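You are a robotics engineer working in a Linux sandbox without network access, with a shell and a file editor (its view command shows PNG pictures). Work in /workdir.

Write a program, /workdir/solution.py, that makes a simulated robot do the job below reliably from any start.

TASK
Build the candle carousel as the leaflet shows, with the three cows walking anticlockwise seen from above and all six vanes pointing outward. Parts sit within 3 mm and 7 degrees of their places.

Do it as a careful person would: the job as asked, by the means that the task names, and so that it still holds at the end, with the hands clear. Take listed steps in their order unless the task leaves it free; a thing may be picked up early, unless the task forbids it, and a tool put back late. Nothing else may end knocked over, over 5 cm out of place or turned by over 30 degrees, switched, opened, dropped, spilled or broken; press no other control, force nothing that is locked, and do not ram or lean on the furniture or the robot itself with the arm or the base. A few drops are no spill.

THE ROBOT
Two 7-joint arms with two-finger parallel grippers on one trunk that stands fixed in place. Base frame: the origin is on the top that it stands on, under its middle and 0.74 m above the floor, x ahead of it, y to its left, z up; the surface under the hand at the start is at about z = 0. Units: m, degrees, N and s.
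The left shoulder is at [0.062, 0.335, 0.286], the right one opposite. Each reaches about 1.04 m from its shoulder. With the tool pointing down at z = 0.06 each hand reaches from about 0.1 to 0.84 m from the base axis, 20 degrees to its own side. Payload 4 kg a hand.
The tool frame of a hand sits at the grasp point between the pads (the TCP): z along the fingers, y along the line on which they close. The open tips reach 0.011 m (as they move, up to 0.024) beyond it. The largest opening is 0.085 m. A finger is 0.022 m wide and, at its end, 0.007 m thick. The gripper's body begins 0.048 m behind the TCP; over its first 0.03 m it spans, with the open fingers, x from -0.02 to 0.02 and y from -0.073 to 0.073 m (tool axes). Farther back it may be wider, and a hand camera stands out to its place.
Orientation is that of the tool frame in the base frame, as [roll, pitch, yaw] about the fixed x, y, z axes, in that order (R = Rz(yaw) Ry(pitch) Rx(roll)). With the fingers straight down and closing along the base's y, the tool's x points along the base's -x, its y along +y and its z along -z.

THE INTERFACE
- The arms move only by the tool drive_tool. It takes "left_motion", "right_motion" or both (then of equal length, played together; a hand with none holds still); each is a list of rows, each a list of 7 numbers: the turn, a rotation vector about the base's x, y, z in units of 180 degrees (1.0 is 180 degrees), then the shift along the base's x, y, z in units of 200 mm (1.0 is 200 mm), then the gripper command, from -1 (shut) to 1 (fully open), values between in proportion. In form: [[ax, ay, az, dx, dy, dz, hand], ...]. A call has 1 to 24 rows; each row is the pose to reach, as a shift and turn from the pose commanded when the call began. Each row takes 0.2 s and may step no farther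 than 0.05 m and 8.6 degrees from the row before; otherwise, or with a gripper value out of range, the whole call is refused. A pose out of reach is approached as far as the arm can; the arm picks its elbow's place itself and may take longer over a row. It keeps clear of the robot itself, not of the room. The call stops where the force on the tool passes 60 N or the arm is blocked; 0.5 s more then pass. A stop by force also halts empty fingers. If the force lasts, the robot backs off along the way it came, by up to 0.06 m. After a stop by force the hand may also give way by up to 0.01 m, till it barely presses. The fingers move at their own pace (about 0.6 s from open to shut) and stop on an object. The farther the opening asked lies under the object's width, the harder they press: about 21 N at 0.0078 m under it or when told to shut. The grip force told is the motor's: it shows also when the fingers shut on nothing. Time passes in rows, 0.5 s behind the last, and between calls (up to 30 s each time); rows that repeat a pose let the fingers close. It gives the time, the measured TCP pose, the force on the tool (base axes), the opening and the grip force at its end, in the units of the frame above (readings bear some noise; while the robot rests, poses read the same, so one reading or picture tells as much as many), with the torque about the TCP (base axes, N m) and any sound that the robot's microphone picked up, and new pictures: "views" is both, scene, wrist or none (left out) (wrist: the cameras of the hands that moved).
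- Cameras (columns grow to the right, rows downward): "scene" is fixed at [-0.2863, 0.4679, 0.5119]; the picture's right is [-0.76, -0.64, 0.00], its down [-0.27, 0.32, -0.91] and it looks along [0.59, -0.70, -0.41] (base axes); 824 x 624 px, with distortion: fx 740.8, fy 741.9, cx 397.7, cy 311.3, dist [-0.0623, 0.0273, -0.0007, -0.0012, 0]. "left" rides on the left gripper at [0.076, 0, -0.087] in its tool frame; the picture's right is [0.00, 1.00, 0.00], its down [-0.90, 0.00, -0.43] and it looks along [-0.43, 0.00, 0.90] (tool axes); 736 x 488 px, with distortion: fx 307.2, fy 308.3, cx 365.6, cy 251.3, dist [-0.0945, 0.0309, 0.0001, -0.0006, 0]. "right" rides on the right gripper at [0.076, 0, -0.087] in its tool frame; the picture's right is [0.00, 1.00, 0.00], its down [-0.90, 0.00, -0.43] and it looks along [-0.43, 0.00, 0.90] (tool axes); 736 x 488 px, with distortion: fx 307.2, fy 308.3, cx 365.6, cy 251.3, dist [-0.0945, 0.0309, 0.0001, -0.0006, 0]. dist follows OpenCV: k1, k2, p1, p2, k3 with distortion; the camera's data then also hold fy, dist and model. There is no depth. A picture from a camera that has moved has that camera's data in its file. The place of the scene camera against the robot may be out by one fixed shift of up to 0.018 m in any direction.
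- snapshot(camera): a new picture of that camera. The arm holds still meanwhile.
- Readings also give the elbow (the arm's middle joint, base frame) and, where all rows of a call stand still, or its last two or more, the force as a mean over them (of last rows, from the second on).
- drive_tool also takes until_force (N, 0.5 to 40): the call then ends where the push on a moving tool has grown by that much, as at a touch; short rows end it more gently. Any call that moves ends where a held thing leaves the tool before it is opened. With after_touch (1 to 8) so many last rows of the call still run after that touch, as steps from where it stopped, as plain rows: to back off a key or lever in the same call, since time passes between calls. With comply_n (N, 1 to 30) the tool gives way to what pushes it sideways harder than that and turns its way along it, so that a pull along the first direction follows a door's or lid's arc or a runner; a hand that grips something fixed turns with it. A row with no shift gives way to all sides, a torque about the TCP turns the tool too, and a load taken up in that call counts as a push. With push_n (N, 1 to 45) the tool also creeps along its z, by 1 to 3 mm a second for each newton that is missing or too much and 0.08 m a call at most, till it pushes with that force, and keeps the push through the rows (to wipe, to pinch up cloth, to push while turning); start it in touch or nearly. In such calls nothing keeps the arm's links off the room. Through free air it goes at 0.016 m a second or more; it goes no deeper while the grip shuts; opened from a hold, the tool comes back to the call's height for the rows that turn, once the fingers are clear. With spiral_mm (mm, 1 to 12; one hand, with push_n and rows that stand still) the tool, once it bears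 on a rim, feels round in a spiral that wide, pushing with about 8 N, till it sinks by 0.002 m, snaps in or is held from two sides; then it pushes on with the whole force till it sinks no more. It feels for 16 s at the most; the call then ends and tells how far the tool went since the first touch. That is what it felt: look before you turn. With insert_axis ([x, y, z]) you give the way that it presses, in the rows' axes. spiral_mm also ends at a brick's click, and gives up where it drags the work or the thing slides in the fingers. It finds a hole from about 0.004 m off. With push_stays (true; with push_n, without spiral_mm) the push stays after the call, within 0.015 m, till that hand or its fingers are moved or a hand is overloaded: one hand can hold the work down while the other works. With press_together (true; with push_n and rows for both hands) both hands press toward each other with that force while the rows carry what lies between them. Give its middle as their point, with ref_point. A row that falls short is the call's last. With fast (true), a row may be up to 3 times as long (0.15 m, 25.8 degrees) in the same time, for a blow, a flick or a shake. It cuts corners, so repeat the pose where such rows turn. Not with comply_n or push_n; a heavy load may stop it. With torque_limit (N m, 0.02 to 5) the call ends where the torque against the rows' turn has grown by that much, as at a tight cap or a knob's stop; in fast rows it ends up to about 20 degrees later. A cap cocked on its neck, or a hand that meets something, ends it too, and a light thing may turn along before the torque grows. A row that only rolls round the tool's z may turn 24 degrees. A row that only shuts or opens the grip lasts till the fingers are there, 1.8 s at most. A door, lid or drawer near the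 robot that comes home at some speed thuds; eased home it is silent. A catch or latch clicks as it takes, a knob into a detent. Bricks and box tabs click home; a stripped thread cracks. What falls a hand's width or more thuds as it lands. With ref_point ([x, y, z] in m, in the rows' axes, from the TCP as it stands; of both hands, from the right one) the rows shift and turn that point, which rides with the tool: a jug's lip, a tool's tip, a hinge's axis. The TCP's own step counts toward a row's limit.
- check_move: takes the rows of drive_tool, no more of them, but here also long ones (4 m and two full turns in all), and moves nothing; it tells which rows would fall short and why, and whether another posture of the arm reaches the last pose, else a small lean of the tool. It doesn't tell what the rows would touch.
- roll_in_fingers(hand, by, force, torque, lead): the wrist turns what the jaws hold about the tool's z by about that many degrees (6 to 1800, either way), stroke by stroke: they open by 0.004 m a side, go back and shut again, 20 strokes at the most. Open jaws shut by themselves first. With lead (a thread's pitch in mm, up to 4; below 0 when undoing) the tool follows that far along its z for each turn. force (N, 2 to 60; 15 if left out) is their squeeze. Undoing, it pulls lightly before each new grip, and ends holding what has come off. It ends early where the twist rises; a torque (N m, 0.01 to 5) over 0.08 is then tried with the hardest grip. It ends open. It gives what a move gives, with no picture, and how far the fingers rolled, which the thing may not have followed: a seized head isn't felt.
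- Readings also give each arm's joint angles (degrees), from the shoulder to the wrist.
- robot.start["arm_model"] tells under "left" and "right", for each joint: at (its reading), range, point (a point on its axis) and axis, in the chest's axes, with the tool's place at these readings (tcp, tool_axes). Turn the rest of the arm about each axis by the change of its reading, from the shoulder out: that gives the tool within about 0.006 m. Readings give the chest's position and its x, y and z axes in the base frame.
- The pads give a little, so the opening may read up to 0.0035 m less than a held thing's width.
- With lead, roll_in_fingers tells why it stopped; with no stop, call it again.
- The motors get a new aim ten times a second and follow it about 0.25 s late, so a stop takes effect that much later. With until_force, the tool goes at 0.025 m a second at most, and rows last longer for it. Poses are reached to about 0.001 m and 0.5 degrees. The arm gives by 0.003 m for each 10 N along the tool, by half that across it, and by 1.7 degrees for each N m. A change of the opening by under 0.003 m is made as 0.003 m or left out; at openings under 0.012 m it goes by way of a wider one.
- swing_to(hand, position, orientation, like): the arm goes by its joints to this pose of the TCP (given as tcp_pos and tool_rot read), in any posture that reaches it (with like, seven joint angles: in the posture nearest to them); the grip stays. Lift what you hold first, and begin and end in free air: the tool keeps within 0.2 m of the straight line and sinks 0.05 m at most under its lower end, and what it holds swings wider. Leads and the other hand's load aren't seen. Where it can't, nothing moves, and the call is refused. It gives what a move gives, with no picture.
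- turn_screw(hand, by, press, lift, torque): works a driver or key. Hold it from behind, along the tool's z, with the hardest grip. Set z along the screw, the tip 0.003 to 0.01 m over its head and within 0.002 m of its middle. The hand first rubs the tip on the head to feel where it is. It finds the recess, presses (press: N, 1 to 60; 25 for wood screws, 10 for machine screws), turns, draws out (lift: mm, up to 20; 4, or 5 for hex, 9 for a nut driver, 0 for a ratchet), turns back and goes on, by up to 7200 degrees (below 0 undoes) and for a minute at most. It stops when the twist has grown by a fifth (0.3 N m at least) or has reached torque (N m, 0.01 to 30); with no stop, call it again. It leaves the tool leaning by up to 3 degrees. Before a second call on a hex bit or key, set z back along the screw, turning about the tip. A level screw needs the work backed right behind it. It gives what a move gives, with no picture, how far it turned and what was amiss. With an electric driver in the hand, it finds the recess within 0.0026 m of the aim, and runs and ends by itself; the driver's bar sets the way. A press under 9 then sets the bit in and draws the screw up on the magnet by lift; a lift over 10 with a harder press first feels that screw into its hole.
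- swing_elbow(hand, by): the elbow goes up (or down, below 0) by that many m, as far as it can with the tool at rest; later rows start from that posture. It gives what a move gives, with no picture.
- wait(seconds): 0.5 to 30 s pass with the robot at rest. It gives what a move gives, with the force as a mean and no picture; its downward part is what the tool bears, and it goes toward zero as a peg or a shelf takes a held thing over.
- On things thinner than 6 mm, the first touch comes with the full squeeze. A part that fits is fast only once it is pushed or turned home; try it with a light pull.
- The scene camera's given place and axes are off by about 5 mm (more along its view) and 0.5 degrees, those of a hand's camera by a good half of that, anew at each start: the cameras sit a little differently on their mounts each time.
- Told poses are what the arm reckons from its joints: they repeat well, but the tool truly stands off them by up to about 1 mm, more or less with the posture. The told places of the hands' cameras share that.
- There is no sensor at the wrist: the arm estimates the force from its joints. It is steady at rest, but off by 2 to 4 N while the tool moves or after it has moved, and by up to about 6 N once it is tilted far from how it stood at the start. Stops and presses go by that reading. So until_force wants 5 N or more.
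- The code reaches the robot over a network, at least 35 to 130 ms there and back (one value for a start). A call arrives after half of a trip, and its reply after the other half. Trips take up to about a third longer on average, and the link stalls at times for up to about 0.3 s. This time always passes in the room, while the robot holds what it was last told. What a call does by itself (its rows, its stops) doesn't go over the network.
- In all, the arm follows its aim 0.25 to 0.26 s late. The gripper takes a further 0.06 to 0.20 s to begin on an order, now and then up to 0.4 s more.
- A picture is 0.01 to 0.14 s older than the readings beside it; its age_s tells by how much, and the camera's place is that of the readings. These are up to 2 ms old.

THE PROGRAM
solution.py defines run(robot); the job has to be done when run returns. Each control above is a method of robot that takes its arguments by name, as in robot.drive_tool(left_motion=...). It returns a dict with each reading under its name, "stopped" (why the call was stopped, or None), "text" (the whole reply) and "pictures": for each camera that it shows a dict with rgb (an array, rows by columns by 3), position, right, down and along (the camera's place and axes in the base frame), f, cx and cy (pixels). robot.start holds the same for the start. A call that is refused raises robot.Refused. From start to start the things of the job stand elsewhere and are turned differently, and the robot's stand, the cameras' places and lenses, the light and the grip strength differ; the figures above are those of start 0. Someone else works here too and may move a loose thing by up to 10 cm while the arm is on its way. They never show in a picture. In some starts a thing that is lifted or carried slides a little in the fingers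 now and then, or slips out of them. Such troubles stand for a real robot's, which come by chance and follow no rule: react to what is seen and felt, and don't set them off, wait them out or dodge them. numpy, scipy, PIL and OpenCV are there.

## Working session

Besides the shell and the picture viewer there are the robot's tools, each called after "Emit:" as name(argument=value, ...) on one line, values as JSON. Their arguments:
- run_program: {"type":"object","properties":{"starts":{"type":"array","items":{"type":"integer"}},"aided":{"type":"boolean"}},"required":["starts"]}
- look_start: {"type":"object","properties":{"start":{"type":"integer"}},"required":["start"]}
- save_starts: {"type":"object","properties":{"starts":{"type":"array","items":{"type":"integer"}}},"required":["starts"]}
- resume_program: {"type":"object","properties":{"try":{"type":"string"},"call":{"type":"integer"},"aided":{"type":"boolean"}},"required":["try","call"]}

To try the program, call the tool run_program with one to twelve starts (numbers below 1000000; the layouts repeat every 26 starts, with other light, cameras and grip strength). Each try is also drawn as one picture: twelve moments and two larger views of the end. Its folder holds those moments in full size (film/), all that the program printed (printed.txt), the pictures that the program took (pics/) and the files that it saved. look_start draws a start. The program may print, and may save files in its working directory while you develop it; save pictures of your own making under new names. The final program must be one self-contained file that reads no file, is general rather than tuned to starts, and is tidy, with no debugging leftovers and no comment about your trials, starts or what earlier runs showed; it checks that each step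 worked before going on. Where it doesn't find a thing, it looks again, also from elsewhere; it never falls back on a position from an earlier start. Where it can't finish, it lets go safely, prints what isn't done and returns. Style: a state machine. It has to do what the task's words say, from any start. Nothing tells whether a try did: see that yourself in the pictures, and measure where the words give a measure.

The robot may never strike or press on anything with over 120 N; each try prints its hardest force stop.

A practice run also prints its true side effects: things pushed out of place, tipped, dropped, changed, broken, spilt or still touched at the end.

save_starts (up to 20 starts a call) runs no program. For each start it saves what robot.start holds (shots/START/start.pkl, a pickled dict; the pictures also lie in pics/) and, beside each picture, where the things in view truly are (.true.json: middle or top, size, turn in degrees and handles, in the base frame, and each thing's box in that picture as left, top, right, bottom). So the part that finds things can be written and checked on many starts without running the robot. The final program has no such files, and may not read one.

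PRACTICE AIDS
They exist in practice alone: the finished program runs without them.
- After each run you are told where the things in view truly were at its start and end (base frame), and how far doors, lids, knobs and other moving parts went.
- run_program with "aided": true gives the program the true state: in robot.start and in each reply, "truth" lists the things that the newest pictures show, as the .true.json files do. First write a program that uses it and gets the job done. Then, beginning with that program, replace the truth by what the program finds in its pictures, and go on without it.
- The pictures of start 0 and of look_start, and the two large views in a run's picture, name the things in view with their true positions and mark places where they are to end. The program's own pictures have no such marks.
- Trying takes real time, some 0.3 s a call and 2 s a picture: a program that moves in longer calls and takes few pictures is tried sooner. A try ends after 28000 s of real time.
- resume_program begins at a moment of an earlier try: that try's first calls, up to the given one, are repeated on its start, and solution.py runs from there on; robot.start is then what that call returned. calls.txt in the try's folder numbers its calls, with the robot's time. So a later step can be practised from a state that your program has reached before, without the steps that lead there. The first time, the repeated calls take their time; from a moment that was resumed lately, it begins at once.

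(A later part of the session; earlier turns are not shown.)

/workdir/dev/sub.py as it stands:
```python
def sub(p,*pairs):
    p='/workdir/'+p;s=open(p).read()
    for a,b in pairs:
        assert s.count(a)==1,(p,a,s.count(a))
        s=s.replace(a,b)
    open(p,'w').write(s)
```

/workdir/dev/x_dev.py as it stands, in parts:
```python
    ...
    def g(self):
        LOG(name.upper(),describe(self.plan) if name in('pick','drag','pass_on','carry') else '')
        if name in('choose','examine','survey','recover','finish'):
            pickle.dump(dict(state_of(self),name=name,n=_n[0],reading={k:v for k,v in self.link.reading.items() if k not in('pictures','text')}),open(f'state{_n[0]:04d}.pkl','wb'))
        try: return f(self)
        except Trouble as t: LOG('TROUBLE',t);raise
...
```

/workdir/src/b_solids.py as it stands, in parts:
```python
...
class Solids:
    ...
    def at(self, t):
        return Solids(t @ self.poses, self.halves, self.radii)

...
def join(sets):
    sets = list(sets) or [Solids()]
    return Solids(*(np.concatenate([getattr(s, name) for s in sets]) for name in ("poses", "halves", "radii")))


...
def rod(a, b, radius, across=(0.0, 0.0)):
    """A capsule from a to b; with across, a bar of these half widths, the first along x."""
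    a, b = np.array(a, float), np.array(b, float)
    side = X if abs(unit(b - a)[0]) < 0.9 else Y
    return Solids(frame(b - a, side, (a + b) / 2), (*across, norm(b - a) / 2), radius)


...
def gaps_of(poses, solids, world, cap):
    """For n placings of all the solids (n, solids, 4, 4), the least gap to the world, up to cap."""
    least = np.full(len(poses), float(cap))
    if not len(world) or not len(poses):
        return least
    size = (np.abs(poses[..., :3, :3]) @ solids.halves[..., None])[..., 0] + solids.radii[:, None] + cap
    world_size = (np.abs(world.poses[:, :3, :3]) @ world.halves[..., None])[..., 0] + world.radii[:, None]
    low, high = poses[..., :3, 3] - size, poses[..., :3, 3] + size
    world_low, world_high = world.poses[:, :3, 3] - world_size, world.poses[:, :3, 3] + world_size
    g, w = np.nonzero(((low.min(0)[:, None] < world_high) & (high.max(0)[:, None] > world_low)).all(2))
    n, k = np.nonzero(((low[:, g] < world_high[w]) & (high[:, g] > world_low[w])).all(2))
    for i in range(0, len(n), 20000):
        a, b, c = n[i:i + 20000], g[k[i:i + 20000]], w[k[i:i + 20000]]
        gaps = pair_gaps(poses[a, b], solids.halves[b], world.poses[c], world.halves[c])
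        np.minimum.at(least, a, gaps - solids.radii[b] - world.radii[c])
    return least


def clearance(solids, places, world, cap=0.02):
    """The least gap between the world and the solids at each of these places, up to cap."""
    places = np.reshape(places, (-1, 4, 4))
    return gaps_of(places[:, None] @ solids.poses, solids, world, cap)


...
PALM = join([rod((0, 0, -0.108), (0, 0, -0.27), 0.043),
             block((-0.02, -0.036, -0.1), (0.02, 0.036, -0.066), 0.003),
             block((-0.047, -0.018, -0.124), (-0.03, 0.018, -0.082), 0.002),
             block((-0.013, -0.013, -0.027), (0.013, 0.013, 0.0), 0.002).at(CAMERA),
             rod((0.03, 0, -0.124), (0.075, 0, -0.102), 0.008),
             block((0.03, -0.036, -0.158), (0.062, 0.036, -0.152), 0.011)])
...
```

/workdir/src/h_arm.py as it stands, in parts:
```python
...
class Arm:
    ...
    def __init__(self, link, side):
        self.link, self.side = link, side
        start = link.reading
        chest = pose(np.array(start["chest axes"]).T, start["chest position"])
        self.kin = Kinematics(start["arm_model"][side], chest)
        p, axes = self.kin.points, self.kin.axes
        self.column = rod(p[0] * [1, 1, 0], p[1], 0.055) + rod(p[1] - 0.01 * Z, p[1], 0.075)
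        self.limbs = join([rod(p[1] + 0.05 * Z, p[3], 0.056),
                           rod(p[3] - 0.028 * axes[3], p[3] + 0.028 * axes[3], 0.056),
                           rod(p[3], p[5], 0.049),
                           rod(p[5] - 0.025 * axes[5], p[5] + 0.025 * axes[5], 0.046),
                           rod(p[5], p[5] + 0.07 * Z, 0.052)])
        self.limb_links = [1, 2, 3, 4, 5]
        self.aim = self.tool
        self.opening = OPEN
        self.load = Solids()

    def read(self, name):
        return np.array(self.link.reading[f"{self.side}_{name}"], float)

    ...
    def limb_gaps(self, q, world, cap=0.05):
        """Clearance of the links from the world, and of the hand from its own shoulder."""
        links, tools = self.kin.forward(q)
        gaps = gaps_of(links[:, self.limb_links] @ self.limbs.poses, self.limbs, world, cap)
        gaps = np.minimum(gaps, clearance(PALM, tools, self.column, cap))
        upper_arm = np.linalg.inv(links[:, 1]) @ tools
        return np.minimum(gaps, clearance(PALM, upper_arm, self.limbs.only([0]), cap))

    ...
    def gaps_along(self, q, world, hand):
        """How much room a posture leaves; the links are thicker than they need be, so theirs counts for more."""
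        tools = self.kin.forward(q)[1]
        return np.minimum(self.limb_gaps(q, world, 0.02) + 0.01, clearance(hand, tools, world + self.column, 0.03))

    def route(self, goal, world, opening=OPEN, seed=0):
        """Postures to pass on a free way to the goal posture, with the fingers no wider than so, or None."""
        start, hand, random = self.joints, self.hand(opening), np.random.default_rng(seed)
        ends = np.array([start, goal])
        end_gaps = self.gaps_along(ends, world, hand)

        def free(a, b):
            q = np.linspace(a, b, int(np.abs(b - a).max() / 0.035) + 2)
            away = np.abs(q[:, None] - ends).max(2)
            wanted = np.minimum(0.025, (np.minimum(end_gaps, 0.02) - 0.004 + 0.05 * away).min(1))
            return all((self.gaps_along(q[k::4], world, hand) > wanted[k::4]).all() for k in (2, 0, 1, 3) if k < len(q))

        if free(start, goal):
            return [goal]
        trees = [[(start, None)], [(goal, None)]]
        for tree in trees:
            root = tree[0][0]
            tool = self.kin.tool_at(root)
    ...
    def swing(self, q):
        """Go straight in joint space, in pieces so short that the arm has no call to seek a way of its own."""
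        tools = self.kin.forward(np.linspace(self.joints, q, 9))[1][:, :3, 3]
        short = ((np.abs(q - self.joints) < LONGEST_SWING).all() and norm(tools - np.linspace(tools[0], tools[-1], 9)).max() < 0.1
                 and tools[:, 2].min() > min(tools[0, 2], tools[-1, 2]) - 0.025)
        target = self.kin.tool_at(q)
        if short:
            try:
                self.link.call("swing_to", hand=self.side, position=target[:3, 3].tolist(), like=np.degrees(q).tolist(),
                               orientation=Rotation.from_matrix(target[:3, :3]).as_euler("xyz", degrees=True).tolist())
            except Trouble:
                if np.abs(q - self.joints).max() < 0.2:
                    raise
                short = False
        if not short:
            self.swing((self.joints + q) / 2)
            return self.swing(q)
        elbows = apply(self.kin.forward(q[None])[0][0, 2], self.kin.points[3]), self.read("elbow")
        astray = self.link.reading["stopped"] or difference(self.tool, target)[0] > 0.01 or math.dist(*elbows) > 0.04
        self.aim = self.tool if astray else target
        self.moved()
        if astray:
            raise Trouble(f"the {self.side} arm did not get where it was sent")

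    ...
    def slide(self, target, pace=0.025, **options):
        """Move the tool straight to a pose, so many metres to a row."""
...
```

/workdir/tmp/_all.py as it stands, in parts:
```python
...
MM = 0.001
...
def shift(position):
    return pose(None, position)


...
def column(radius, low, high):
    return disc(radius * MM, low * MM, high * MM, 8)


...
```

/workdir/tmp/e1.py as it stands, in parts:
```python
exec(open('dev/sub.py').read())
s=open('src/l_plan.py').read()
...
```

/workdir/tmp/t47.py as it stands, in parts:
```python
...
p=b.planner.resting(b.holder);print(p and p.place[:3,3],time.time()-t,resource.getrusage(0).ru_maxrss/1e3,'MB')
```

```bash
cd /workdir && cat src/l_plan.py && cat src/d_parts.py
```

```text
# ------------------------------------------------------------------ choosing grasps, postures and places

PASS_COST = 2.0
HOVER = 4 * MM
TABLE_MIDDLE = np.array([0.28, 0, 0])
Pick = collections.namedtuple("Pick", "cost hand part grasp posture to_build")
Drag = collections.namedtuple("Drag", "cost hand part tool posture way")
Fitting = collections.namedtuple("Fitting", "cost seat same grasp posture")
Meeting = collections.namedtuple("Meeting", "cost grasp giving taking")
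Resting = collections.namedtuple("Resting", "cost place posture")


def cheapest(options, count=1, usable=bool):
    """The cheapest usable one of the first so many options that are not None, or else of the next so many."""
    options, found = filter(None, options), None
    for _ in range(3):
        found = found or next(filter(usable, sorted(itertools.islice(options, count), key=lambda option: option[0])[:4]), None)
    return found


def posture_for(hand, poses, world):
    """The cost of the best posture at the first pose from which straight moves reach the others, and that posture."""
    for q, cost in itertools.islice(zip(*hand.postures(poses[0], world)), 5):
        if hand.follow(q, poses[1:], world) is not None:
            return 0.3 * cost, q
    return None


class Planner:
    def __init__(self, scene, hands):
        self.scene, self.hands = scene, hands
        self.tried, self.takers_for = [], {}

    def room_for(self, hand, *without):
        """The world of one hand while the other is parked."""
        return self.scene.solids(*without) + hand.other.solids(hand.other.parked(), hand_solids(OPEN), 0.01)

    def next_move(self):
        """What brings the job on: clearing the site and what the carousel would hem in, then fetching a part that is due."""
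        scene, kind = self.scene, self.scene.open_seats()[0].kind
        on_site, due = scene.on_site(), [part for part in scene.loose() if part.kind is kind]
        if not due:
            raise Trouble(f"no {kind.name} was found")
        if len(on_site) > 1 or on_site and on_site[0] not in due:
            return self.fetch(on_site, False)
        return self.fetch([part for part in scene.loose() if part not in due and self.hemmed_in(part)], False) or self.fetch(on_site or due, True)

    def hemmed_in(self, part):
        """Whether a part lies so near the base that it will be hard to get at when its turn comes."""
        if norm(part.middle - self.scene.of(BASE)[0].middle) > 0.18:
            return False
        fixed = self.scene.solids(*self.scene.loose())
        now, later = (self.pick_costs(part, world).min() for world in (fixed, fixed + self.scene.carousel(part.kind)))
        return later > 1.9 and (later > now + 0.5 or np.isinf(now))

    def fetch(self, parts, to_build):
        """The pick that gets hold of one of these parts, or else the pick or drag that helps to free one."""
        scene, centre = self.scene, self.scene.of(BASE)[0].middle
        covering = [other for part in parts for other in scene.lying_on(part)]
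        free = sorted((part for part in parts if not scene.lying_on(part)),
                      key=lambda part: self.pick_costs(part, scene.solids(part)).min() + 10 * norm(part.middle - centre))
        hindering = (other for part in parts for other in self.hindering(part, to_build))
        return (cheapest((self.pick(part, to_build) for part in free), 2)
                or cheapest(self.pick(part, False) for part in itertools.chain(covering, hindering, parts))
                or cheapest(map(self.drag, covering + parts)))

    def hindering(self, part, to_build):
        """The loose neighbours of a part without which it could be picked up."""
        things = self.scene.things
        near = [other for other in self.scene.loose() if other is not part and clearance(part.kind.solids, part.place, other.solids(), 0.1)[0] < 0.08]
        for other in sorted(near, key=lambda other: norm(other.middle - part.middle)):
            self.scene.things = [thing for thing in things if thing is not other]
            freed = self.pick(part, to_build)
            self.scene.things = things
            if freed:
                yield other

    def goals(self, part):
        return [(seat, same) for seat in self.scene.open_seats() if seat.kind is part.kind for same in same_places(part.kind)]

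    def fitting_costs(self, part, grasps):
        """For each goal and grasp, what speaks against building the part in so."""
        goals, world = self.goals(part), self.scene.solids(part)
        costs = np.full((len(goals), len(grasps)), np.inf)
        for row, (seat, same) in zip(costs, goals):
            row[grasps.final] = grasps[grasps.final].building(part.kind, self.scene.goal(seat) @ same, world)
        return costs

    def takers(self, part):
        """Grasps worth passing the part to, and for each hand what it costs to build it in by way of each."""
        key = part.kind, len(self.scene.built)
        if key not in self.takers_for:
            grasps, world = grasps_of(part.kind), self.scene.solids(part)
            final = grasps[grasps.final]
            costs = final.costs + np.min([final.building(part.kind, self.scene.goal(seat), world) for seat in self.scene.open_seats()], 0)
            last = final[final.best(costs, 3, 60)]
            takers = last + grasps[grasps.best(grasps.costs, 1)]
            rests = np.full((2, len(takers)), np.inf)
            for side, i in itertools.product(range(2), range(len(last))):
                fitting = self.fitting(self.hands[side], part, last[i])
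                rests[side, i] = fitting.cost if fitting else np.inf
            steps = takers.passing(takers) + takers.costs + PASS_COST
            for _ in range(2):
                rests = np.minimum(rests, (steps + rests[::-1, None]).min(2))
            self.takers_for[key] = takers, rests + takers.costs + PASS_COST
        return self.takers_for[key]

    def pick_costs(self, part, world):
        grasps = grasps_of(part.kind)
        costs = grasps.costs + grasps.strain(part.place, world)
        tools = part.place @ grasps.tools
        for tool in self.tried:
            costs += 2 * ((norm(tools[:, :3, 3] - tool[:3, 3]) < 0.015) & (np.abs(tools[:, :3, 1] @ tool[:3, 1]) > 0.9)
                          & (tools[:, :3, 2] @ tool[:3, 2] > 0.9))
        return costs

    def pick(self, part, to_build):
        """The best way to pick up a part, with a view to building it in or only to moving it aside."""
        costs = self.pick_costs(part, self.scene.solids(part))
        chosen = grasps_of(part.kind).best(costs, 4, 160)
        grasps, costs = grasps_of(part.kind)[chosen], costs[chosen]

        def option(hand, i, rest, direct):
            tool, world = part.place @ grasps.tools[i], self.room_for(hand, part)
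            entry = way_out(tool, -tool[:3, 2], hand_solids(grasps.openings[i]), self.scene.solids(), STAND_OFF)
            found = posture_for(hand, [entry, tool, shift(0.06 * Z) @ tool], world)
            if found and direct:
                fitting = self.fitting(hand, part, grasps[i])
                found, rest = fitting and found, fitting and fitting.cost
            return found and Pick(costs[i] + found[0] + rest, hand, part, grasps[i], found[1], to_build)

        def best(rests, direct=False):
            order = sorted(np.argwhere(np.isfinite(rests)), key=lambda pair: costs[pair[1]] + rests[pair[0], pair[1]])
            return cheapest((option(self.hands[side], i, rests[side, i], direct) for side, i in order), 10,
                            lambda pick: pick.hand.route(pick.posture, self.room_for(pick.hand), pick.grasp.openings[0]))

        if not to_build or not len(grasps):
            return best(np.zeros((2, len(grasps))))
        plan = best(np.tile(self.fitting_costs(part, grasps).min(0), (2, 1)), True)
        if plan and plan.cost < costs[0] + PASS_COST + 2:
            return plan
        takers, rests = self.takers(part)
        return cheapest([plan, best((grasps.passing(takers) + rests[::-1, None]).min(2) + 0.5)], 2)

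    def ways_out(self, part):
        """The best few free ways to slide a part, each with what it will then cost to pick it up."""
        start, beside = part.place, join([self.scene.room()] + [thing.solids() for thing in self.scene.others(part)])
        touch = min(clearance(part.kind.solids, start, beside)[0], 2 * MM) - 1.5 * MM
        ways = [length * level(degrees) for degrees in range(0, 360, 20) for length in (0.025, 0.05, 0.09)]
        ways = [way for way in ways if clearance(part.kind.solids, [shift(k / 8 * way) @ start for k in range(1, 9)], beside).min() > touch]

        def rough(way):
            there = Thing(part.kind, shift(way) @ start)
            return (min(self.pick_costs(there, TABLE + beside).min(), 8) - 30 * clearance(part.kind.solids, there.place, beside, 0.04)[0]
                    + 20 * norm(there.middle - TABLE_MIDDLE))

        def close(way):
            part.place = shift(way) @ start
            pick = self.pick(part, False)
            part.place = start
            return (pick.cost if pick else 8) + 10 * norm(way) + 10 * norm(part.middle + way - TABLE_MIDDLE), way

        return sorted(map(close, sorted(ways, key=rough)[:12]), key=lambda way: way[0])[:4]

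    def drag(self, part):
        """How to draw a part that cannot be gripped to where it can, with the shut fingers pressed on it."""
        scene, pads, world = self.scene, hand_solids(0), self.scene.solids(part)
        leans = [(0, 0)] + list(itertools.product((18, 32), range(0, 360, 45)))
        over = shift(apply(part.place, part.shape.pieces[0].mean(0)) + 0.03 * Z)
        tools = np.array([over @ turn(level(about_axis), lean) @ turn(Z, heading) @ turn(X, 180) @ shift(-tip_reach(0) * Z)
                          for lean, about_axis in leans for heading in range(0, 360, 30)])
        for _ in range(6):
            tools[:, 2, 3] -= clearance(pads, tools, part.solids())
        room = np.min([clearance(pads, tools @ shift(-step * Z), world, 0.012) for step in (0, 0.025, STAND_OFF)], 0)

        def options(gain, way):
            gaps = np.min([room] + [clearance(pads, shift(share * way) @ tools, world, 0.012) for share in (0.5, 1)], 0)
            costs = gain + 0.004 / np.maximum(gaps, MM) + (np.arccos(-tools[:, 2, 2].clip(-1, 1)) / 0.5) ** 2
            return [(cost, way, tool, hand) for cost, tool in zip(costs[gaps > 2 * MM], tools[gaps > 2 * MM]) for hand in self.hands]

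        def option(cost, way, tool, hand):
            entry = way_out(tool, -tool[:3, 2], pads, scene.solids(), STAND_OFF)
            found = posture_for(hand, [entry, tool, shift(way) @ tool, shift(way + 0.04 * Z) @ tool], self.room_for(hand, part))
            return found and Drag(cost + found[0], hand, part, tool, found[1], way)

        order = sorted((each for way in self.ways_out(part) for each in options(*way)), key=lambda each: each[0])
        return cheapest(itertools.starmap(option, order), 8, lambda drag: drag.hand.route(drag.posture, self.room_for(drag.hand), 0))

    def fitting(self, hand, part, grasp, now=False):
        """The best seat for a part that is held so, and the posture over it; for now, with a free way there."""
        narrow = Grasps(grasp.tools, grasp.widths, np.minimum(grasp.widths + 4 * MM, OPEN), grasp.costs, grasp.final)
        grasps = grasp + narrow
        goals, costs, world = self.goals(part), self.fitting_costs(part, grasps) + [0, 0.3], self.room_for(hand, part)
        loaded = hand_solids(grasp.widths[0]) + part.kind.solids.at(inverse(grasp.tools[0]))

        def option(k, i):
            seat, same = goals[k]
            tool = self.scene.goal(seat) @ same @ grasp.tools[0]
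            entry = way_out(self.scene.mouths(seat)[0] @ same @ grasp.tools[0], Z, loaded, world, 0.02)
            found = posture_for(hand, [entry, tool, tool @ shift(-STAND_OFF * Z)], world)
            return found and Fitting(costs[k, i] + found[0], seat, same, grasps[i], found[1])

        best = costs.min(1)
        return cheapest((option(k, costs[k].argmin()) for k in np.argsort(best)[:np.isfinite(best).sum()]), 6,
                        lambda fitting: not now or hand.route(fitting.posture, world))

    def passing(self, giver):
        """The best way to pass on the part in a hand."""
        takers, rests = self.takers(giver.part)
        costs = giver.grasp.passing(takers)[0] + rests[self.hands.index(giver.other)]
        return cheapest((self.meeting(giver, takers[i], costs[i]) for i in takers.best(costs, 1, 16)), 3)

    def meeting(self, giver, grasp, cost):
        """Where the hands can meet, low over the work top and with each arm on its own side."""
        taker, world = giver.other, self.scene.solids(giver.part)
        give, take = giver.grasp.tools[0], grasp.tools[0]
        apart = give[:3, 2] - take[:3, 2]
        upward = -give[:3, 2] - take[:3, 2] + 0.05 * give[:3, 0]
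        own = frame(upward, apart, (give[:3, 3] + take[:3, 3]) / 2)
        spots = np.array(list(itertools.product((0.24, 0.32), (-0.1, 0.02, 0.1, 0.18), (0.09, 0.13, 0.18, 0.24, 0.3),
                                                (-35, 0, 35), (-40, -20, 0, 20, 40), (-20, 0, 20))))
        side = 90 if taker.side == "left" else -90
        places = np.array([upright(spot[:3], side + spot[3]) @ turn(X, spot[4]) @ turn(Y, spot[5]) for spot in spots]) @ inverse(own)
        stand_off = take @ shift(-1.6 * STAND_OFF * Z)
        both = join([giver.hand().at(give), giver.hand().at(give @ shift(-STAND_OFF * Z)),
                     hand_solids(grasp.openings[0]).at(take), hand_solids(grasp.openings[0]).at(stand_off)])
        over_base = norm(spots[:, :2] - self.scene.of(BASE)[0].place[:2, 3]) < 0.12
        wishes = 5 * spots[:, 2] + np.abs(spots[:, 3:]) @ [0.004, 0.005, 0.006] + over_base + np.abs(spots[:, 1] - 0.05)
        wishes[clearance(both, places, world, 0.03) < 0.025] = np.inf

        def option(k):
            giving = posture_for(giver, [places[k] @ give, places[k] @ give @ shift(-STAND_OFF * Z)], world + taker.column)
            if giving:
                taking = posture_for(taker, [places[k] @ stand_off, places[k] @ take], world + giver.solids(giving[1], PALM))
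                return taking and Meeting(cost + 0.5 * (wishes[k] + giving[0] + taking[0]), grasp, giving[1], taking[1])

        return cheapest(map(option, np.argsort(wishes)[:min(np.isfinite(wishes).sum(), 80)]), 8,
                        lambda meeting: giver.route(meeting.giving, self.room_for(giver, giver.part)))

    def resting(self, hand):
        """A free place on the work top for the part in a hand, which keeps its lie if the hand is over it; a pillar is tipped over."""
        part, scene = hand.part, self.scene
        loaded, world = hand.hand().at(hand.grasp.tools[0]), self.room_for(hand, part)
        lies = [pose(part.place[:3, :3]) @ shift(-part.shape.middle)]
        if hand.tool[2, 2] > -0.5:
            lies = [align(hand.tool[:3, 2], -Z) @ lies[0]]
        if part.kind is PILLAR and abs(part.place[2, 2]) > 0.5:
            lies = [turn(level(degrees), 65) @ lies[0] for degrees in range(0, 360, 90)]
        lies = [shift((0.1 + MM - clearance(loaded, shift(0.1 * Z) @ lie, TABLE, 1)[0]) * Z) @ lie for lie in lies]
        spots = np.array(list(itertools.product(np.arange(0.12, 0.46, 0.02), np.arange(scene.wall + 0.12, 0.3, 0.02), [0], range(0, 360, 45))))
        places = (np.array([upright(spot[:3], spot[3]) for spot in spots])[:, None] @ np.array(lies)).reshape(-1, 4, 4)
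        standing_about = join([scene.room(), hand.column, hand.other.column] + [thing.solids() for thing in scene.others(part)])
        gaps = clearance(part.kind.solids, places, standing_about, 0.05)
        from_site = norm(places[:, :2, 3] - scene.of(BASE)[0].place[:2, 3])
        costs = 60 * (0.05 - gaps) + 30 * np.maximum(0.19 - from_site, 0) + 3 * norm(places[:, :2, 3] - TABLE_MIDDLE[:2])
        costs[gaps < 0.008] = np.inf
        later = world + scene.carousel()

        def option(k):
            tool, strain = places[k] @ hand.grasp.tools[0], hand.grasp.strain(shift(2 * MM * Z) @ places[k], later, 100)[0]
            found = np.isfinite(strain) and posture_for(hand, [way_out(tool, Z, hand.hand(), world, 0.03), tool, tool @ shift(-STAND_OFF * Z)], world)
            return found and Resting(costs[k] + strain + found[0], places[k], found[1])

        return cheapest(map(option, np.argsort(costs)[:min(np.isfinite(costs).sum(), 400)]), 12, lambda resting: hand.route(resting.posture, world))

    def lookout(self, holder, seat):
        """A posture of the free arm from which its camera sees the held part go into its seat."""
        watcher, part = holder.other, holder.part
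        goal = self.scene.goal(seat)
        lift = part.middle[2] - apply(goal, part.shape.middle)[2]
        seated = shift(-lift * Z) @ holder.tool
        things = self.scene.solids(part)
        swept = join([holder.hand().at(holder.tool), holder.hand().at(seated), hand_solids(holder.grasp.openings[0]).at(seated @ shift(-STAND_OFF * Z))])
        world = things + swept + holder.solids()
        hover = shift((seat.depth + HOVER) * Z)
        centre = goal[:3, 3] + (seat.depth / 2 + HOVER) * Z
        marks = apply(hover @ shift(-lift * Z) @ part.place, part.shape.patches[0][::2])
        weights = 1 / np.maximum(norm(marks - centre), 0.015)
        hiding = Hulls.around(hand_solids(holder.width).at(hover @ seated) + join(thing.solids() for thing in self.scene.others(part)))
        own_sight = unit((apply(hover @ seated, CAMERA[:3, 3]) - centre) * [1, 1, 0])
        tools, wishes = [], []
        for azimuth, elevation in itertools.product(range(0, 360, 15), (20, 30, 42, 54)):
            way = unit(level(azimuth) + math.tan(math.radians(elevation)) * Z)
            wish = 5 * np.average(hiding.hide(marks, centre + 0.17 * way, 2 * MM), weights=weights) + 1.5 * (way @ own_sight) ** 2 + elevation / 50
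            for distance, aside, roll in itertools.product((0.14, 0.17, 0.21), ((0, -22), (0, 0), (28, -10), (-28, -10)), range(0, 360, 45)):
                camera = frame(-way, np.cross(Z, way), centre + distance * way) @ turn(Z, roll) @ turn(X, aside[1]) @ turn(Y, aside[0])
                tools.append(camera @ inverse(CAMERA))
                wishes.append(wish + 8 * distance)
        tools = np.array(tools)
        wishes = np.array(wishes) + (np.arccos(-tools[:, 2, 2]) / 1.1) ** 2
        wrists = tools[:, :3, 3] - 0.3 * tools[:, :3, 2]
        own_side = (wrists - centre) @ unit(watcher.kin.shoulder - holder.kin.shoulder)
        wishes += 3 * np.maximum(norm(wrists - watcher.kin.shoulder) - 0.5, 0) + 5 * np.maximum(0.12 - own_side, 0)
        order = np.argsort(wishes)[:3000]
        order = order[clearance(watcher.hand(), tools[order], world, 0.02) > 0.015]

        def option(k):
            found = posture_for(watcher, tools[k:k + 1], world)
            return found and (wishes[k] + found[0], found[1])

        found = cheapest(map(option, order[:600]), 16, lambda found: watcher.route(found[1], watcher.surroundings()))
        return found[1] if found else watcher.parked()


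# ------------------------------------------------------------------ the parts of the kit and the things round it

class Kind:
    """What a part looks like and what room it takes, in its own frame, which has z up when it is built in.
    Twins are turns after which it looks much the same."""

    def __init__(self, name, pieces, marks=(), solids=None, symmetry=1, twins=()):
        self.name, self.shape, self.symmetry, self.twins = name, Shape(pieces, marks), symmetry, twins
        self.solids = solids or join(block(points.min(0), points.max(0)) for _, points in pieces)


class Thing:
    """A thing at a place. Support and cover tell how well its edges and its colours fitted when it was found."""

    def __init__(self, kind, place):
        self.kind, self.shape, self.place = kind, kind.shape, place
        self.support = self.cover = self.score = 0.0

    @property
    def middle(self):
        return apply(self.place, self.shape.middle)

    def solids(self):
        return self.kind.solids.at(self.place)


def spot(x, z, length, height):
    return sideways(circle(1, 12) * [length, height] + [x, z], 6)


def hole(half, sides, x, y, z, phase=0):
    return flat(polygon(half, sides, (x, y), phase), z)


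def column(radius, low, high):
    return disc(radius * MM, low * MM, high * MM, 8)


BASE_TOP, SOCKET_RADIUS = 18, 69
BASE = Kind("base", [(DARK, prism(polygon(83, 12), 0, BASE_TOP))],
            [hole(3.25, 8, 0, 0, BASE_TOP)]
            + [mark for r in (SOCKET_RADIUS, -SOCKET_RADIUS) for mark in (
                hole(5.15, 8, r, 0, BASE_TOP), hole(7.5, 8, 0, r, BASE_TOP), flat(circle(12.5, 24, (0, r)), BASE_TOP + 0.3))],
            disc(83 * MM, 0, BASE_TOP * MM), 2)

PLATTER_TOP, SPINDLE_TOP, SLOT_RADIUS = 9.5, 142, 31
PLATTER = Kind("platter", [(LIGHT, prism(circle(49.85, 48), 0, PLATTER_TOP)),
                           (LIGHT, lathe((4, PLATTER_TOP), (4, SPINDLE_TOP - 0.7), (3.3, SPINDLE_TOP)))],
               [apply(turn(Z, a), flat(oblong(3.3, 7.3) + [SLOT_RADIUS, 0], PLATTER_TOP)) for a in (0, 120, 240)],
               disc(49.5 * MM, 0, PLATTER_TOP * MM) + column(4, -16, SPINDLE_TOP), 3)

COW = Kind("cow", [(HIDE, sideways([(-18.7, 12.3), (10.4, 12.3), (10.4, 28), (-16.7, 28), (-18.7, 26)], 5.75)),
                   (HIDE, sideways([(10.4, 18), (17.7, 19.5), (19.8, 27.3), (16.5, 30.2), (10.4, 28)], 5.75)),
                   (WHITE, sideways([(19.8, 27.3), (23.4, 22.7), (21.2, 18.3), (17.7, 19.5)], 6)),
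                   (HIDE, sideways([(-18.3, 2.8), (-14.8, 2.8), (-13.8, 12.3), (-18.7, 12.3)], 5.75)),
                   (HIDE, sideways([(5.6, 2.8), (9.2, 2.8), (10.4, 12.3), (4.6, 12.3)], 5.75)),
                   (GREEN, cuboid(-20.8, 14.2, -6.9, 6.9, 0, 2.8)), (GREEN, cuboid(-7, 7, -3, 3, -9, 0)),
                   (WHITE, spot(-9.7, 20.8, 5.2, 3.9)), (WHITE, spot(2.3, 18.5, 3.8, 3.4))],
           twins=[about(-2 * MM * X, turn(Z, 180))])

PILLAR_SHOULDER = 115
PILLAR = Kind("pillar", [(LIGHT, lathe(*profile)) for profile in (
    ((9, 0), (9, 7), (6.5, 10)), ((6.5, 12), (8.45, 16), (6.5, 20)), ((7, 10), (7, 105)), ((6.5, 95), (8.45, 99), (6.5, 103)),
    ((6.5, 104.5), (9, 107), (9, PILLAR_SHOULDER)), ((4.9, PILLAR_SHOULDER), (4.9, 125), (3.9, 126)),
    ((3.9, -11), (4.9, -10), (4.9, 0)))],
    solids=column(4.9, -11, 126) + column(7, 20, 95) + column(9, 0, 20) + column(9, 95, PILLAR_SHOULDER), symmetry=0)

CANDLE = Kind("candle", [(RED, lathe((7, -12), (7, 49.5), (6.4, 52), (4.8, 54), (2, 54.6)))], solids=column(7, -12, 56), symmetry=0,
              twins=[about(21 * MM * Z, turn(X, 180))])

CROSSBAR = Kind("crossbar", [(DARK, prism(oblong(82, 12, 5.3), 0, 12))],
                [mark for half, x in ((4.95, 0), (5.6, SOCKET_RADIUS), (5.6, -SOCKET_RADIUS))
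                 for mark in (hole(half, 8, x, 0, 12), hole(half, 8, x, 0, 0)[::-1])], symmetry=2)

HUB_TOP, VANE_RADIUS = 25, 19
HUB = Kind("hub", [(RED, prism(polygon(27, 6), 0, HUB_TOP))],
           [apply(turn(Z, a), hole(3.2, 4, VANE_RADIUS, 0, HUB_TOP)) for a in range(0, 360, 60)], disc(27 * MM, 0, HUB_TOP * MM, 6), 6,
           [about(HUB_TOP / 2 * MM * Z, turn(X, 180))])

BLADE = shift((0, 0, 10.2 * MM)) @ turn(X, 28)
VANE = Kind("vane", [(LIGHT, cuboid(-4.9, 33.5, -4.8, 4.8, 0, 12.4)), (LIGHT, cuboid(-3, 3, -3, 3, -8.6, 0)),
                     (LIGHT, apply(BLADE, prism(np.array([(22, 8), (63.9, 18), (71.8, 12), (71.8, -12), (63.9, -18), (22, -8)]), -0.95, 0.95)))],
            solids=join([block((-0.0049, -0.0048, 0), (0.0335, 0.0048, 0.0124)), block((-0.003, -0.003, -0.0086), (0.003, 0.003, 0))]
                        + [block((x0 * MM, -w * MM, -MM), (x1 * MM, w * MM, MM)).at(BLADE)
                           for x0, x1, w in ((22, 71.8, 9.5), (32, 71.8, 12), (43, 69, 15), (54, 66, 17.5))]),
            twins=[about(9 * MM * Z, turn(X, 180)), about(7 * MM * Z, turn(X, 180))])

TRAY_TOP = 23.7
RACK = Kind("vane rack", [(BROWN, prism(oblong(32, 178, 6.5), 0, TRAY_TOP))], symmetry=2)
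CANDLE_TRAY = Kind("candle tray", [(BROWN, prism(oblong(62.6, 60, 6.5), 0, TRAY_TOP))], symmetry=2)
PILLAR_TRAY = Kind("pillar tray", [(BROWN, prism(oblong(50, 23, 6.5), 0, TRAY_TOP))], symmetry=2)
STAND = Kind("platter stand", [(BROWN, prism(oblong(35, 35, 6.5), 0, TRAY_TOP))], [hole(3.25, 8, 0, 0, TRAY_TOP)], symmetry=4)
FRAME = Kind("lantern frame", [(BROWN, apply(turn(Z, a), cuboid(24, 56.5, -56.5, 24, 0, 11.8))) for a in range(0, 360, 90)], symmetry=4)
PANE_RACK = Kind("pane rack", [(BROWN, prism(oblong(100, 45, 6.5), 0, 27))], symmetry=2, solids=join([
    block((-0.1, -0.045, 0), (0.1, 0.045, 0.027)), block((-0.085, -0.04, 0), (0.085, 0.05, 0.135)), block((-0.2, 0.05, 0), (0.2, 0.5, 0.2))]))
LEAFLET = Kind("leaflet", [(WHITE, sideways([(0, 0), (160, 277), (160, 0)], 208))],
               solids=block((0, -0.21, -0.01), (0.12, 0.21, 0.325)).at(turn(Y, 30)))
```

```bash
cd /workdir && cat > tmp/fix1.py <<'EOF'
exec(open('dev/sub.py').read())
sub('src/b_solids.py',
("""    least = np.full(len(poses), float(cap))
    if not len(world) or not len(poses):
        return least
""","""    least = np.full(len(poses), float(cap))
    if not len(world) or not len(poses):
        return least
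    if len(poses) > 300:
        return np.concatenate([gaps_of(poses[i:i + 300], solids, world, cap) for i in range(0, len(poses), 300)])
"""),
("""    for i in range(0, len(n), 20000):
        a, b, c = n[i:i + 20000], g[k[i:i + 20000]], w[k[i:i + 20000]]
""","""    for i in range(0, len(n), 4000):
        a, b, c = n[i:i + 4000], g[k[i:i + 4000]], w[k[i:i + 4000]]
"""))
sub('src/h_arm.py',
("""        self.limbs = join([rod(p[1] + 0.05 * Z""","""        self.columns = self.column + self.column.at(shift(-2 * p[0, 1] * Y))
        self.limbs = join([rod(p[1] + 0.05 * Z"""),
('''"""Clearance of the links from the world, and of the hand from its own shoulder."""''','''"""Clearance of the links from the world, and of the hand from the shoulders."""'''),
("clearance(PALM, tools, self.column, cap))","clearance(PALM, tools, self.columns, cap))"),
("""        end_gaps = self.gaps_along(ends, world, hand)

""","""        end_gaps = self.gaps_along(ends, world, hand)
        if end_gaps[1] < 0:
            return None
        end_gaps = np.minimum(end_gaps, 0.02) - np.clip(end_gaps / 2, MM, 4 * MM)

"""),
("(np.minimum(end_gaps, 0.02) - 0.004 + 0.05 * away)","(end_gaps + 0.05 * away)"),
("""                if np.abs(q - self.joints).max() < 0.2:
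                    raise
                short = False
""","""                short = np.abs(q - self.joints).max() < 0.2
                if short:
                    self.slide(target)
"""))
EOF
python3 tmp/fix1.py; cat tmp/t47.py; cat dev/x_dev.py; cat dev/build.py; cat src/e_vision.py
```

```text
exec(open('/workdir/dev/replay.py').read())
import resource
b=builder('017_start47',523);t=time.time()
p=b.planner.resting(b.holder);print(p and p.place[:3,3],time.time()-t,resource.getrusage(0).ru_maxrss/1e3,'MB')
# development hooks: logging, stored surveys, saved states
import base64,pickle,time,zlib
np.set_printoptions(precision=2,suppress=True,linewidth=200)
KINDS={k.name:k for k in list(globals().values()) if isinstance(k,Kind)}
SEATS=[s for st in STEPS for s in st]
_log=open('log.txt','w');_calls=open('calls.pkl','wb');_t0=time.time();_B=[None];_n=[0]
def LOG(*a):
    print(f"[{_n[0]} {_B[0].link.reading['clock']:.0f}s {time.time()-_t0:.0f}r]",*a,file=_log,flush=True)
_call=Link.call
def call(self,name,**k):
    try: r=_call(self,name,**k)
    except Trouble as t:
        LOG('  REFUSED',name,k,t,[np.degrees(h.joints) for h in _B[0].hands]);raise
    _n[0]+=1;pickle.dump((_n[0],name,k,{a:v for a,v in r.items() if a!='pictures'}),_calls);_calls.flush()
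    if name=='snapshot':
        h=[h for h in _B[0].hands if h.side==k['camera']][0]
        pickle.dump(dict(side=h.side,reading={k:v for k,v in self.reading.items() if k not in('pictures','text')},state=state_of(_B[0]),picture=r['pictures'][h.side]),open(f'snap{_n[0]:04d}.pkl','wb'))
    if r.get('stopped'): LOG('  STOPPED',name,r['stopped'],k.get('like',''),[np.degrees(h.joints) for h in _B[0].hands] if name=='swing_to' else '')
    return r
Link.call=call
def rel(a,b):
    t=inverse(b)@a;return '('+' '.join(f'{x:.1f}' for x in t[:3,3]*1e3)+' / '+' '.join(f'{x:.1f}' for x in np.degrees(rotation_vector(t)))+')'
_sight=Builder.sight
def sight(self,hand,part,*a):
    p=part.place;_in[0]=[]
    try: return _sight(self,hand,part,*a)
    finally: LOG('  sight',part.kind.name,rel(part.place,p),*_in[0]);_in[0]=None
Builder.sight=sight
_track=track;_in=[None]
def track(things,*a):
    _track(things,*a)
    if _in[0] is not None: _in[0].append(f's{things[0].support:.2f}/c{things[0].cover:.2f}')
_measure=Builder.measure
def measure(self,part,hands,seat=None,afresh=True):
    p,q=part.place,seat and self.scene.parent(seat).place
    try: _measure(self,part,hands,seat,afresh)
    finally: LOG('  measure' if afresh else '   fine',len(hands),part.kind.name,rel(part.place,p),f's{part.support:.2f}/c{part.cover:.2f}',*(('parent',rel(self.scene.parent(seat).place,q),f's{self.scene.parent(seat).support:.2f} | off',rel(part.place@inverse(self.plan.same),self.scene.goal(seat))) if seat else ()))
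Builder.measure=measure
_enter=Builder.enter
def enter(self,gate,aside):
    r=_enter(self,gate,aside);LOG('  ENTER',self.holder.part.kind.name,gate,aside*1e3,'IN' if r else 'rim',rel(self.holder.part.place@inverse(self.plan.same),self.scene.goal(self.plan.seat)));return r
Builder.enter=enter
_drive=Arm.drive;_low=[None]
def drive(self,targets,**o):
    r=_drive(self,targets,**o)
    if _low[0] is not None:
        pl=_B[0].plan;g=_B[0].scene.goal(pl.seat)@pl.same if isinstance(pl,Fitting) else pl.tool if isinstance(pl,Drag) else pl.place
        LOG('   step',((self.part.place if self.part else self.tool)[:3,3]-g[:3,3])*1e3,'lag',(self.tool[:3,3]-self.aim[:3,3])*1e3,'F',self.read('wrist_force')-_low[0])
    return r
Arm.drive=drive
_lower=Hand.lower
def lower(self,*a):
    _low[0]=self.read('wrist_force') if STEPLOG else None
    try: return _lower(self,*a)
    finally: _low[0]=None
Hand.lower=lower;STEPLOG=True
def state_of(b):
    sc=b.scene;ix=sc.things.index
    return dict(wall=sc.wall,things=[(t.kind.name,t.place) for t in sc.things],built={SEATS.index(s):ix(t) for s,t in sc.built.items()},
      lens=[h.lens.offset for h in b.hands],flags={k:getattr(b,k) for k in('to_build','surveyed','passes','setbacks')},tones=[h.lens.table_tone for h in b.hands],
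      hands=[dict(part=ix(h.part) if h.part else None,grasp=h.grasp.columns if h.grasp else None,opening=h.opening,aim=h.aim) for h in b.hands])
def restore(b,d):
    sc=b.scene;sc.wall=d['wall'];sc.things=[Thing(KINDS[n],T) for n,T in d['things']];sc.built={SEATS[i]:sc.things[j] for i,j in d.get('built',{}).items()}
    b.__dict__.update(d.get('flags',{}))
    for h,o,t in zip(b.hands,d['lens'],d['tones']): h.lens.offset,h.lens.table_tone=o,t
    for h,x in zip(b.hands,d.get('hands',())):
        h.opening,h.aim=x['opening'],x['aim']
        if x['part'] is not None: h.part,h.grasp=sc.things[x['part']],Grasps(*x['grasp']);h.load=h.part.kind.solids.at(inverse(h.grasp.tools[0]))
def describe(p):
    if p is None: return ''
    if isinstance(p,Drag): return f'{p.hand.side} {p.part.kind.name} at {p.part.middle*1e3} way {p.way*1e3} cost {p.cost:.2f} z{p.tool[:3,2]}'
    g=p.grasp;s=f'cost {p.cost:.2f} w{g.widths[0]*1e3:.0f} o{g.openings[0]*1e3:.0f} z{g.tools[0][:3,2]} x{g.tools[0][:3,0]} tip{apply(g.tools[0],tip_reach(g.widths[0])*Z)*1e3}'
    if isinstance(p,Pick): s=f'{p.hand.side} {p.part.kind.name}{"" if p.to_build else " ASIDE"} at {p.part.middle*1e3} up{p.part.place[2,:3]} '+s
    if isinstance(p,Fitting): s=f'seat {SEATS.index(p.seat)} '+s
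    return s
def wrap(name):
    f=getattr(Builder,name)
    def g(self):
        LOG(name.upper(),describe(self.plan) if name in('pick','drag','pass_on','carry') else '')
        if name in('choose','examine','survey','recover','finish'):
            pickle.dump(dict(state_of(self),name=name,n=_n[0],reading={k:v for k,v in self.link.reading.items() if k not in('pictures','text')}),open(f'state{_n[0]:04d}.pkl','wb'))
        try: return f(self)
        except Trouble as t: LOG('TROUBLE',t);raise
    setattr(Builder,name,g)
for _s in ('survey','choose','drag','pick','examine','pass_on','carry','insert','release','lay_down','recover','finish','give_up'):
    if hasattr(Builder,_s): wrap(_s)
def DEV_SKIP(robot): return ()
def run(robot):
    if RESUME:
        st=dict(RESUME['reading']);st.update(robot.start);st['pictures']={s:dict(RESUME['lenses'][s],rgb=np.zeros((488,736,3),'u1')) for s in('left','right')}
        class R:
            start=st;Refused=robot.Refused
            def __getattr__(s,n): return getattr(robot,n)
        b=_B[0]=Builder(R());restore(b,RESUME);_n[0]=RESUME['n'];state=getattr(b,RESUME['name'])
    else:
        b=_B[0]=Builder(robot);key=np.r_[robot.start['left_tcp_pos'],robot.start['right_tcp_pos']]
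        d=min(STOCK,key=lambda d:norm(d['key']-key),default=None)
        if d and norm(d['key']-key)<.002: restore(b,d);state=b.choose
        else: state=b.survey
    for k in DEV_SKIP(robot): [st.clear() for st in STEPS if st and st[0].kind.name==k]
    global MOST_TROUBLES;MOST_TROUBLES=globals().get('DEV_TROUBLES',6)
    b.run(state);LOG('END',len(b.scene.built));print('built',len(b.scene.built),'troubles',b.troubles,'calls',_n[0],f'real {time.time()-_t0:.0f}')
# build.py            -> final program
# build.py dev [stock] [resume=path] [extra files]
import glob,sys,pickle,base64,zlib
src=''.join(open(f).read() for f in sorted(glob.glob('/workdir/src/*.py')))
args=sys.argv[1:]
if args[:1]==['dev']:
    stock=[pickle.load(open(f'/workdir/tmp/stock{s}.pkl','rb')) for s in range(26)] if 'stock' in args else []
    resume=None
    for a in args:
        if a.startswith('resume='):
            resume=pickle.load(open(a[7:],'rb'));p=pickle.load(open('/workdir/shots/0/start.pkl','rb'))['pictures']
            resume['lenses']={s:{k:v for k,v in p[s].items() if k!='rgb'} for s in('left','right')}
    src+='\n\nimport base64,pickle,zlib\nSTOCK,RESUME=pickle.loads(zlib.decompress(base64.b64decode(%r)))\n'%base64.b64encode(zlib.compress(pickle.dumps((stock,resume))))
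    src+=open('/workdir/dev/x_dev.py').read()
for f in args:
    if f.endswith('.py'): src+='\n\n'+open(f).read()
open('/workdir/solution.py','w').write(src); compile(src,'solution.py','exec')


# ------------------------------------------------------------------ pictures and edges

CANVAS = (792, 536)
CENTRE = np.array(CANVAS) / 2
GAMMA, FAR = 1.9, 2.0
AROUND = unit(np.array(list(itertools.product((-2, -0.5, 0.5, 2), repeat=3))))


class Lens:
    """One hand camera: how to straighten its pictures, and how far off its told place it sits."""

    def __init__(self, picture):
        self.focal = float(picture["f"])
        given = np.array([[picture["f"], 0, picture["cx"]], [0, picture["fy"], picture["cy"]], [0, 0, 1.0]])
        wanted = np.array([[self.focal, 0, CENTRE[0]], [0, self.focal, CENTRE[1]], [0, 0, 1.0]])
        self.maps = cv2.initUndistortRectifyMap(given, np.array(picture["dist"], float), None, wanted, CANVAS, cv2.CV_32FC1)
        height, width = picture["rgb"].shape[:2]
        self.covered = (np.abs(self.maps[0] - width / 2) < width / 2 - 3) & (np.abs(self.maps[1] - height / 2) < height / 2 - 3)
        self.offset = np.eye(4)
        self.table_tone = np.zeros(3)


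class View:
    """A straightened picture with the place it was taken from and the robot parts that block it."""

    def __init__(self, lens, picture, blocking):
        self.lens = lens
        self.rgb = cv2.remap(np.ascontiguousarray(picture["rgb"]), *lens.maps, cv2.INTER_CUBIC, borderMode=cv2.BORDER_REPLICATE)
        self.told = frame(picture["along"], np.array(picture["right"], float), picture["position"])
        self.offset, self.tone_index = np.eye(4), None
        self.range = lens.covered * np.float32(2 * FAR)
        for solid in zip(blocking.poses, blocking.halves, blocking.radii):
            self.block_out(*solid)

    def block_out(self, place, half, radius):
        """Note how far each pixel sees before it meets a rounded box."""
        outline = np.zeros(self.range.shape, np.uint8)
        self.paint(outline, apply(place, np.sign(AROUND) * half + 1.06 * radius * AROUND), 1)
        rows, columns = np.nonzero(outline)
        camera = inverse(place) @ self.pose
        rays = camera[:3, :2] @ (np.array([columns, rows]) - CENTRE[:, None]) / self.lens.focal + camera[:3, 2:3]
        met = ((-np.sign(rays) * (half + radius)[:, None] - camera[:3, 3:]) / rays).max(0)
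        self.range[rows, columns] = np.minimum(self.range[rows, columns], met)

    @property
    def pose(self):
        return self.told @ self.lens.offset @ self.offset

    def project(self, points):
        """Pixels and depths of points in the base frame."""
        seen = apply(inverse(self.pose), points)
        depth = np.maximum(seen[..., 2:], 1e-3)
        return seen[..., :2] * (self.lens.focal / depth) + CENTRE, seen[..., 2]

    def paint(self, image, points, value):
        """Fill the outline of a convex body."""
        pixels, depth = self.project(points)
        if (depth > 0.01).any():
            outline = cv2.convexHull(np.rint(8 * np.clip(pixels[depth > 0.01], -3000, 3000)).astype(np.int32))
            cv2.fillConvexPoly(image, outline, value, shift=3)

    def faces(self, thing):
        """Whether some of a thing may be in the picture."""
        pixel, depth = self.project(apply(thing.place, thing.shape.middle))
        return depth > 0.04 and (np.abs(pixel - CENTRE) < CENTRE + thing.shape.radius * self.lens.focal / depth).all()

    def sees(self, pixels, depth=FAR):
        return sample(self.range, pixels, cv2.INTER_NEAREST) > depth


def sample(image, pixels, how=cv2.INTER_LINEAR):
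    """The picture's values at pixels of any array shape; zero outside it."""
    count = pixels[..., 0].size
    rows = np.zeros((-(-count // 256) or 1, 256, 2), "f4")
    rows.reshape(-1, 2)[:count] = pixels.reshape(-1, 2)
    return cv2.remap(image, rows, None, how).reshape(-1, *image.shape[2:])[:count].reshape(pixels.shape[:-1] + image.shape[2:])


class Edges:
    """Points on a thing's visible edges in one view, and the steps in brightness found across them."""

    def __init__(self, view, shape, place, others, reach, spacing=3.0):
        eye = view.pose[:3, 3]
        own_eye = apply(inverse(place), eye)
        pixel = norm(own_eye - shape.middle) / view.lens.focal
        edge, share = shape.outline(own_eye, pixel * max(spacing, shape.radius / pixel / 30))
        a, b = shape.points[shape.edges[edge]].transpose(1, 0, 2)
        points = a + share[:, None] * (b - a)
        pixels, depth = view.project(apply(place, points))
        keep = np.flatnonzero(view.sees(pixels, depth) & (depth > 0.03))
        keep = keep[~shape.hulls.hide(points[keep], own_eye, -0.05 * MM)]
        for other_shape, other_place in others:
            to_other = inverse(other_place) @ place
            middle = apply(inverse(to_other), other_shape.middle) - own_eye
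            sight = points[keep] - own_eye
            share_of_way = np.clip(sight @ middle / (sight * sight).sum(1), 0, 1)
            near = np.flatnonzero(norm(sight * share_of_way[:, None] - middle) < other_shape.radius)
            if len(near):
                hidden = other_shape.hulls.hide(apply(to_other, points[keep[near]] + 1.5 * MM * unit(-sight[near])),
                                                apply(to_other, own_eye), 0.3 * MM)
                keep = np.delete(keep, near[hidden])
        self.edge, self.share, self.points, self.pixels = edge[keep], share[keep], points[keep], pixels[keep]
        along = unit(view.project(apply(place, self.points + MM * unit(b - a)[keep]))[0] - self.pixels)
        self.normals = along[:, ::-1] * [1, -1]
        self.find_steps(view, along, depth[keep], reach)
        to_camera = inverse(view.pose) @ place
        seen = apply(to_camera, self.points)
        pull = np.column_stack([self.normals, -(self.normals * seen[:, :2]).sum(1) / seen[:, 2]]) * view.lens.focal / seen[:, 2:]
        self.by_camera = -np.hstack([np.cross(seen, pull), pull])
        pull = pull @ to_camera[:3, :3]
        self.by_thing = np.hstack([np.cross(self.points, pull), pull])

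    def find_steps(self, view, along, depth, reach):
        steps = np.arange(-reach - 2, reach + 2.1, 0.5)
        pixels = (self.pixels[:, None, None] + steps[:, None, None] * self.normals[:, None, None]
                  + np.array([-1.3, 0, 1.3])[:, None] * along[:, None, None])
        profile = sample(view.rgb, pixels).mean(2, dtype="f4") ** GAMMA
        size = norm(profile[:, 4:] + profile[:, 3:-1] - profile[:, 1:-3] - profile[:, :-4]) / 3
        before, peak, after = size[:, :-2], size[:, 1:-1], size[:, 2:]
        brightness = (profile[:, 3:-3].mean(2) + 30) ** (1 / GAMMA)
        contrast = peak / (GAMMA * brightness ** (GAMMA - 1)) / (1.6 + 0.02 * brightness)
        free = view.sees(pixels[:, 3:-3, 1], depth[:, None])
        self.strengths = ((peak > before) & (peak >= after) & free) * contrast ** 3 / (1 + contrast ** 3)
        self.offsets = steps[3:-3] + 0.25 * (before - after) / np.minimum(before + after - 2 * peak, -1e-6)

    def match(self, moved, blur):
        """Where the points are drawn to, and how firmly, if they have moved by so many pixels."""
        weights = self.strengths * np.exp(-0.5 * np.minimum(((self.offsets - moved[:, None]) / blur) ** 2, 50))
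        total = weights.sum(1) + 1e-9
        return (weights * self.offsets).sum(1) / total, total / (total + 0.25)


class Belief:
    """How far a thing may be from a place: degrees about and metres along the given axes."""

    def __init__(self, place, turns, shifts, axes=None):
        self.place, self.axes = place, shift(place[:3, 3]) if axes is None else axes
        self.spread = np.r_[np.radians(turns) * np.ones(3), np.multiply(shifts, np.ones(3))]
        t = inverse(self.axes) @ place
        carry = np.block([[t[:3, :3], np.zeros((3, 3))], [np.cross(np.eye(3), t[:3, 3]) @ t[:3, :3], t[:3, :3]]])
        self.whiten = carry / self.spread[:, None]

    def miss(self, places):
        t = inverse(self.axes) @ places @ inverse(self.place) @ self.axes
        return np.concatenate([rotation_vector(t), t[..., :3, 3]], -1) / self.spread

    def varied(self, places, spread, random):
        """The places, each moved at random along the axes as they ride with it."""
        axes = inverse(self.place) @ self.axes
        moves = twists(random.normal(size=(len(places), 6)) * np.minimum(spread, self.spread))
        level_axes = places @ axes
        level_axes[:, :3, :3] = self.axes[:3, :3]
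        return level_axes @ moves @ np.linalg.inv(level_axes) @ places


POSTURE_ERROR = Belief(np.eye(4), 0.1, 0.6 * MM)
MOUNT_ERROR = Belief(np.eye(4), 0.4, 3 * MM)
ROUGH = ((8, 3.0), (5, 2.0), (3, 1.2), (2, 0.7), (2, 0.5))
FINE = ROUGH[2:]


def fit(things, beliefs, views, others=(), stages=FINE, loose_views=(), loose_lenses=False):
    """Move the things till their edges lie on those in the pictures. A thing's support is the share of
    its edges that found one; the least of them is returned."""
    for view in loose_views:
        view.offset = np.eye(4)
    lenses = list(dict.fromkeys(view.lens for view in views)) if loose_lenses else []
    cameras = list(loose_views) + lenses
    slots = {owner: slice(6 * i, 6 * i + 6) for i, owner in enumerate(list(things) + cameras)}
    for reach, blur in stages:
        base, lean = np.zeros((6 * len(slots),) * 2), np.zeros(6 * len(slots))
        priors = [(thing, belief, thing.place) for thing, belief in zip(things, beliefs)]
        priors += [(camera, MOUNT_ERROR if camera in lenses else POSTURE_ERROR, camera.offset) for camera in cameras]
        for owner, belief, place in priors:
            base[slots[owner], slots[owner]] = belief.whiten.T @ belief.whiten
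            lean[slots[owner]] = -belief.whiten.T @ belief.miss(place)
        found = []
        for thing, view in itertools.product(things, views):
            if view.faces(thing):
                edges = Edges(view, thing.shape, thing.place, [(t.shape, t.place) for t in (*things, *others) if t is not thing], reach)
                owners = [thing] + [camera for camera in (view, view.lens) if camera in slots]
                found.append((thing, edges, np.r_[tuple(slots[owner] for owner in owners)],
                              np.hstack([edges.by_thing] + [edges.by_camera] * (len(owners) - 1))))
        step = np.zeros(len(lean))
        for _ in range(4):
            normal, side = base.copy(), lean.copy()
            for _, edges, index, jacobian in found:
                wanted, weight = edges.match(jacobian @ step[index], blur)
                weighted = jacobian.T * (weight / (0.25 + blur ** 2))
                normal[np.ix_(index, index)] += weighted @ jacobian
                side[index] += weighted @ wanted
            step = np.linalg.solve(normal, side)
        for thing in things:
            thing.place = thing.place @ twist(step[slots[thing]])
        for camera in cameras:
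            camera.offset = camera.offset @ twist(step[slots[camera]])
    for thing in things:
        weights = np.concatenate([edges.match(jacobian @ step[index], 0.5)[1] for t, edges, index, jacobian in found if t is thing] + [[]])
        thing.support = weights.sum() / 0.8 / (len(weights) + 8)
    return min(thing.support for thing in things)
```

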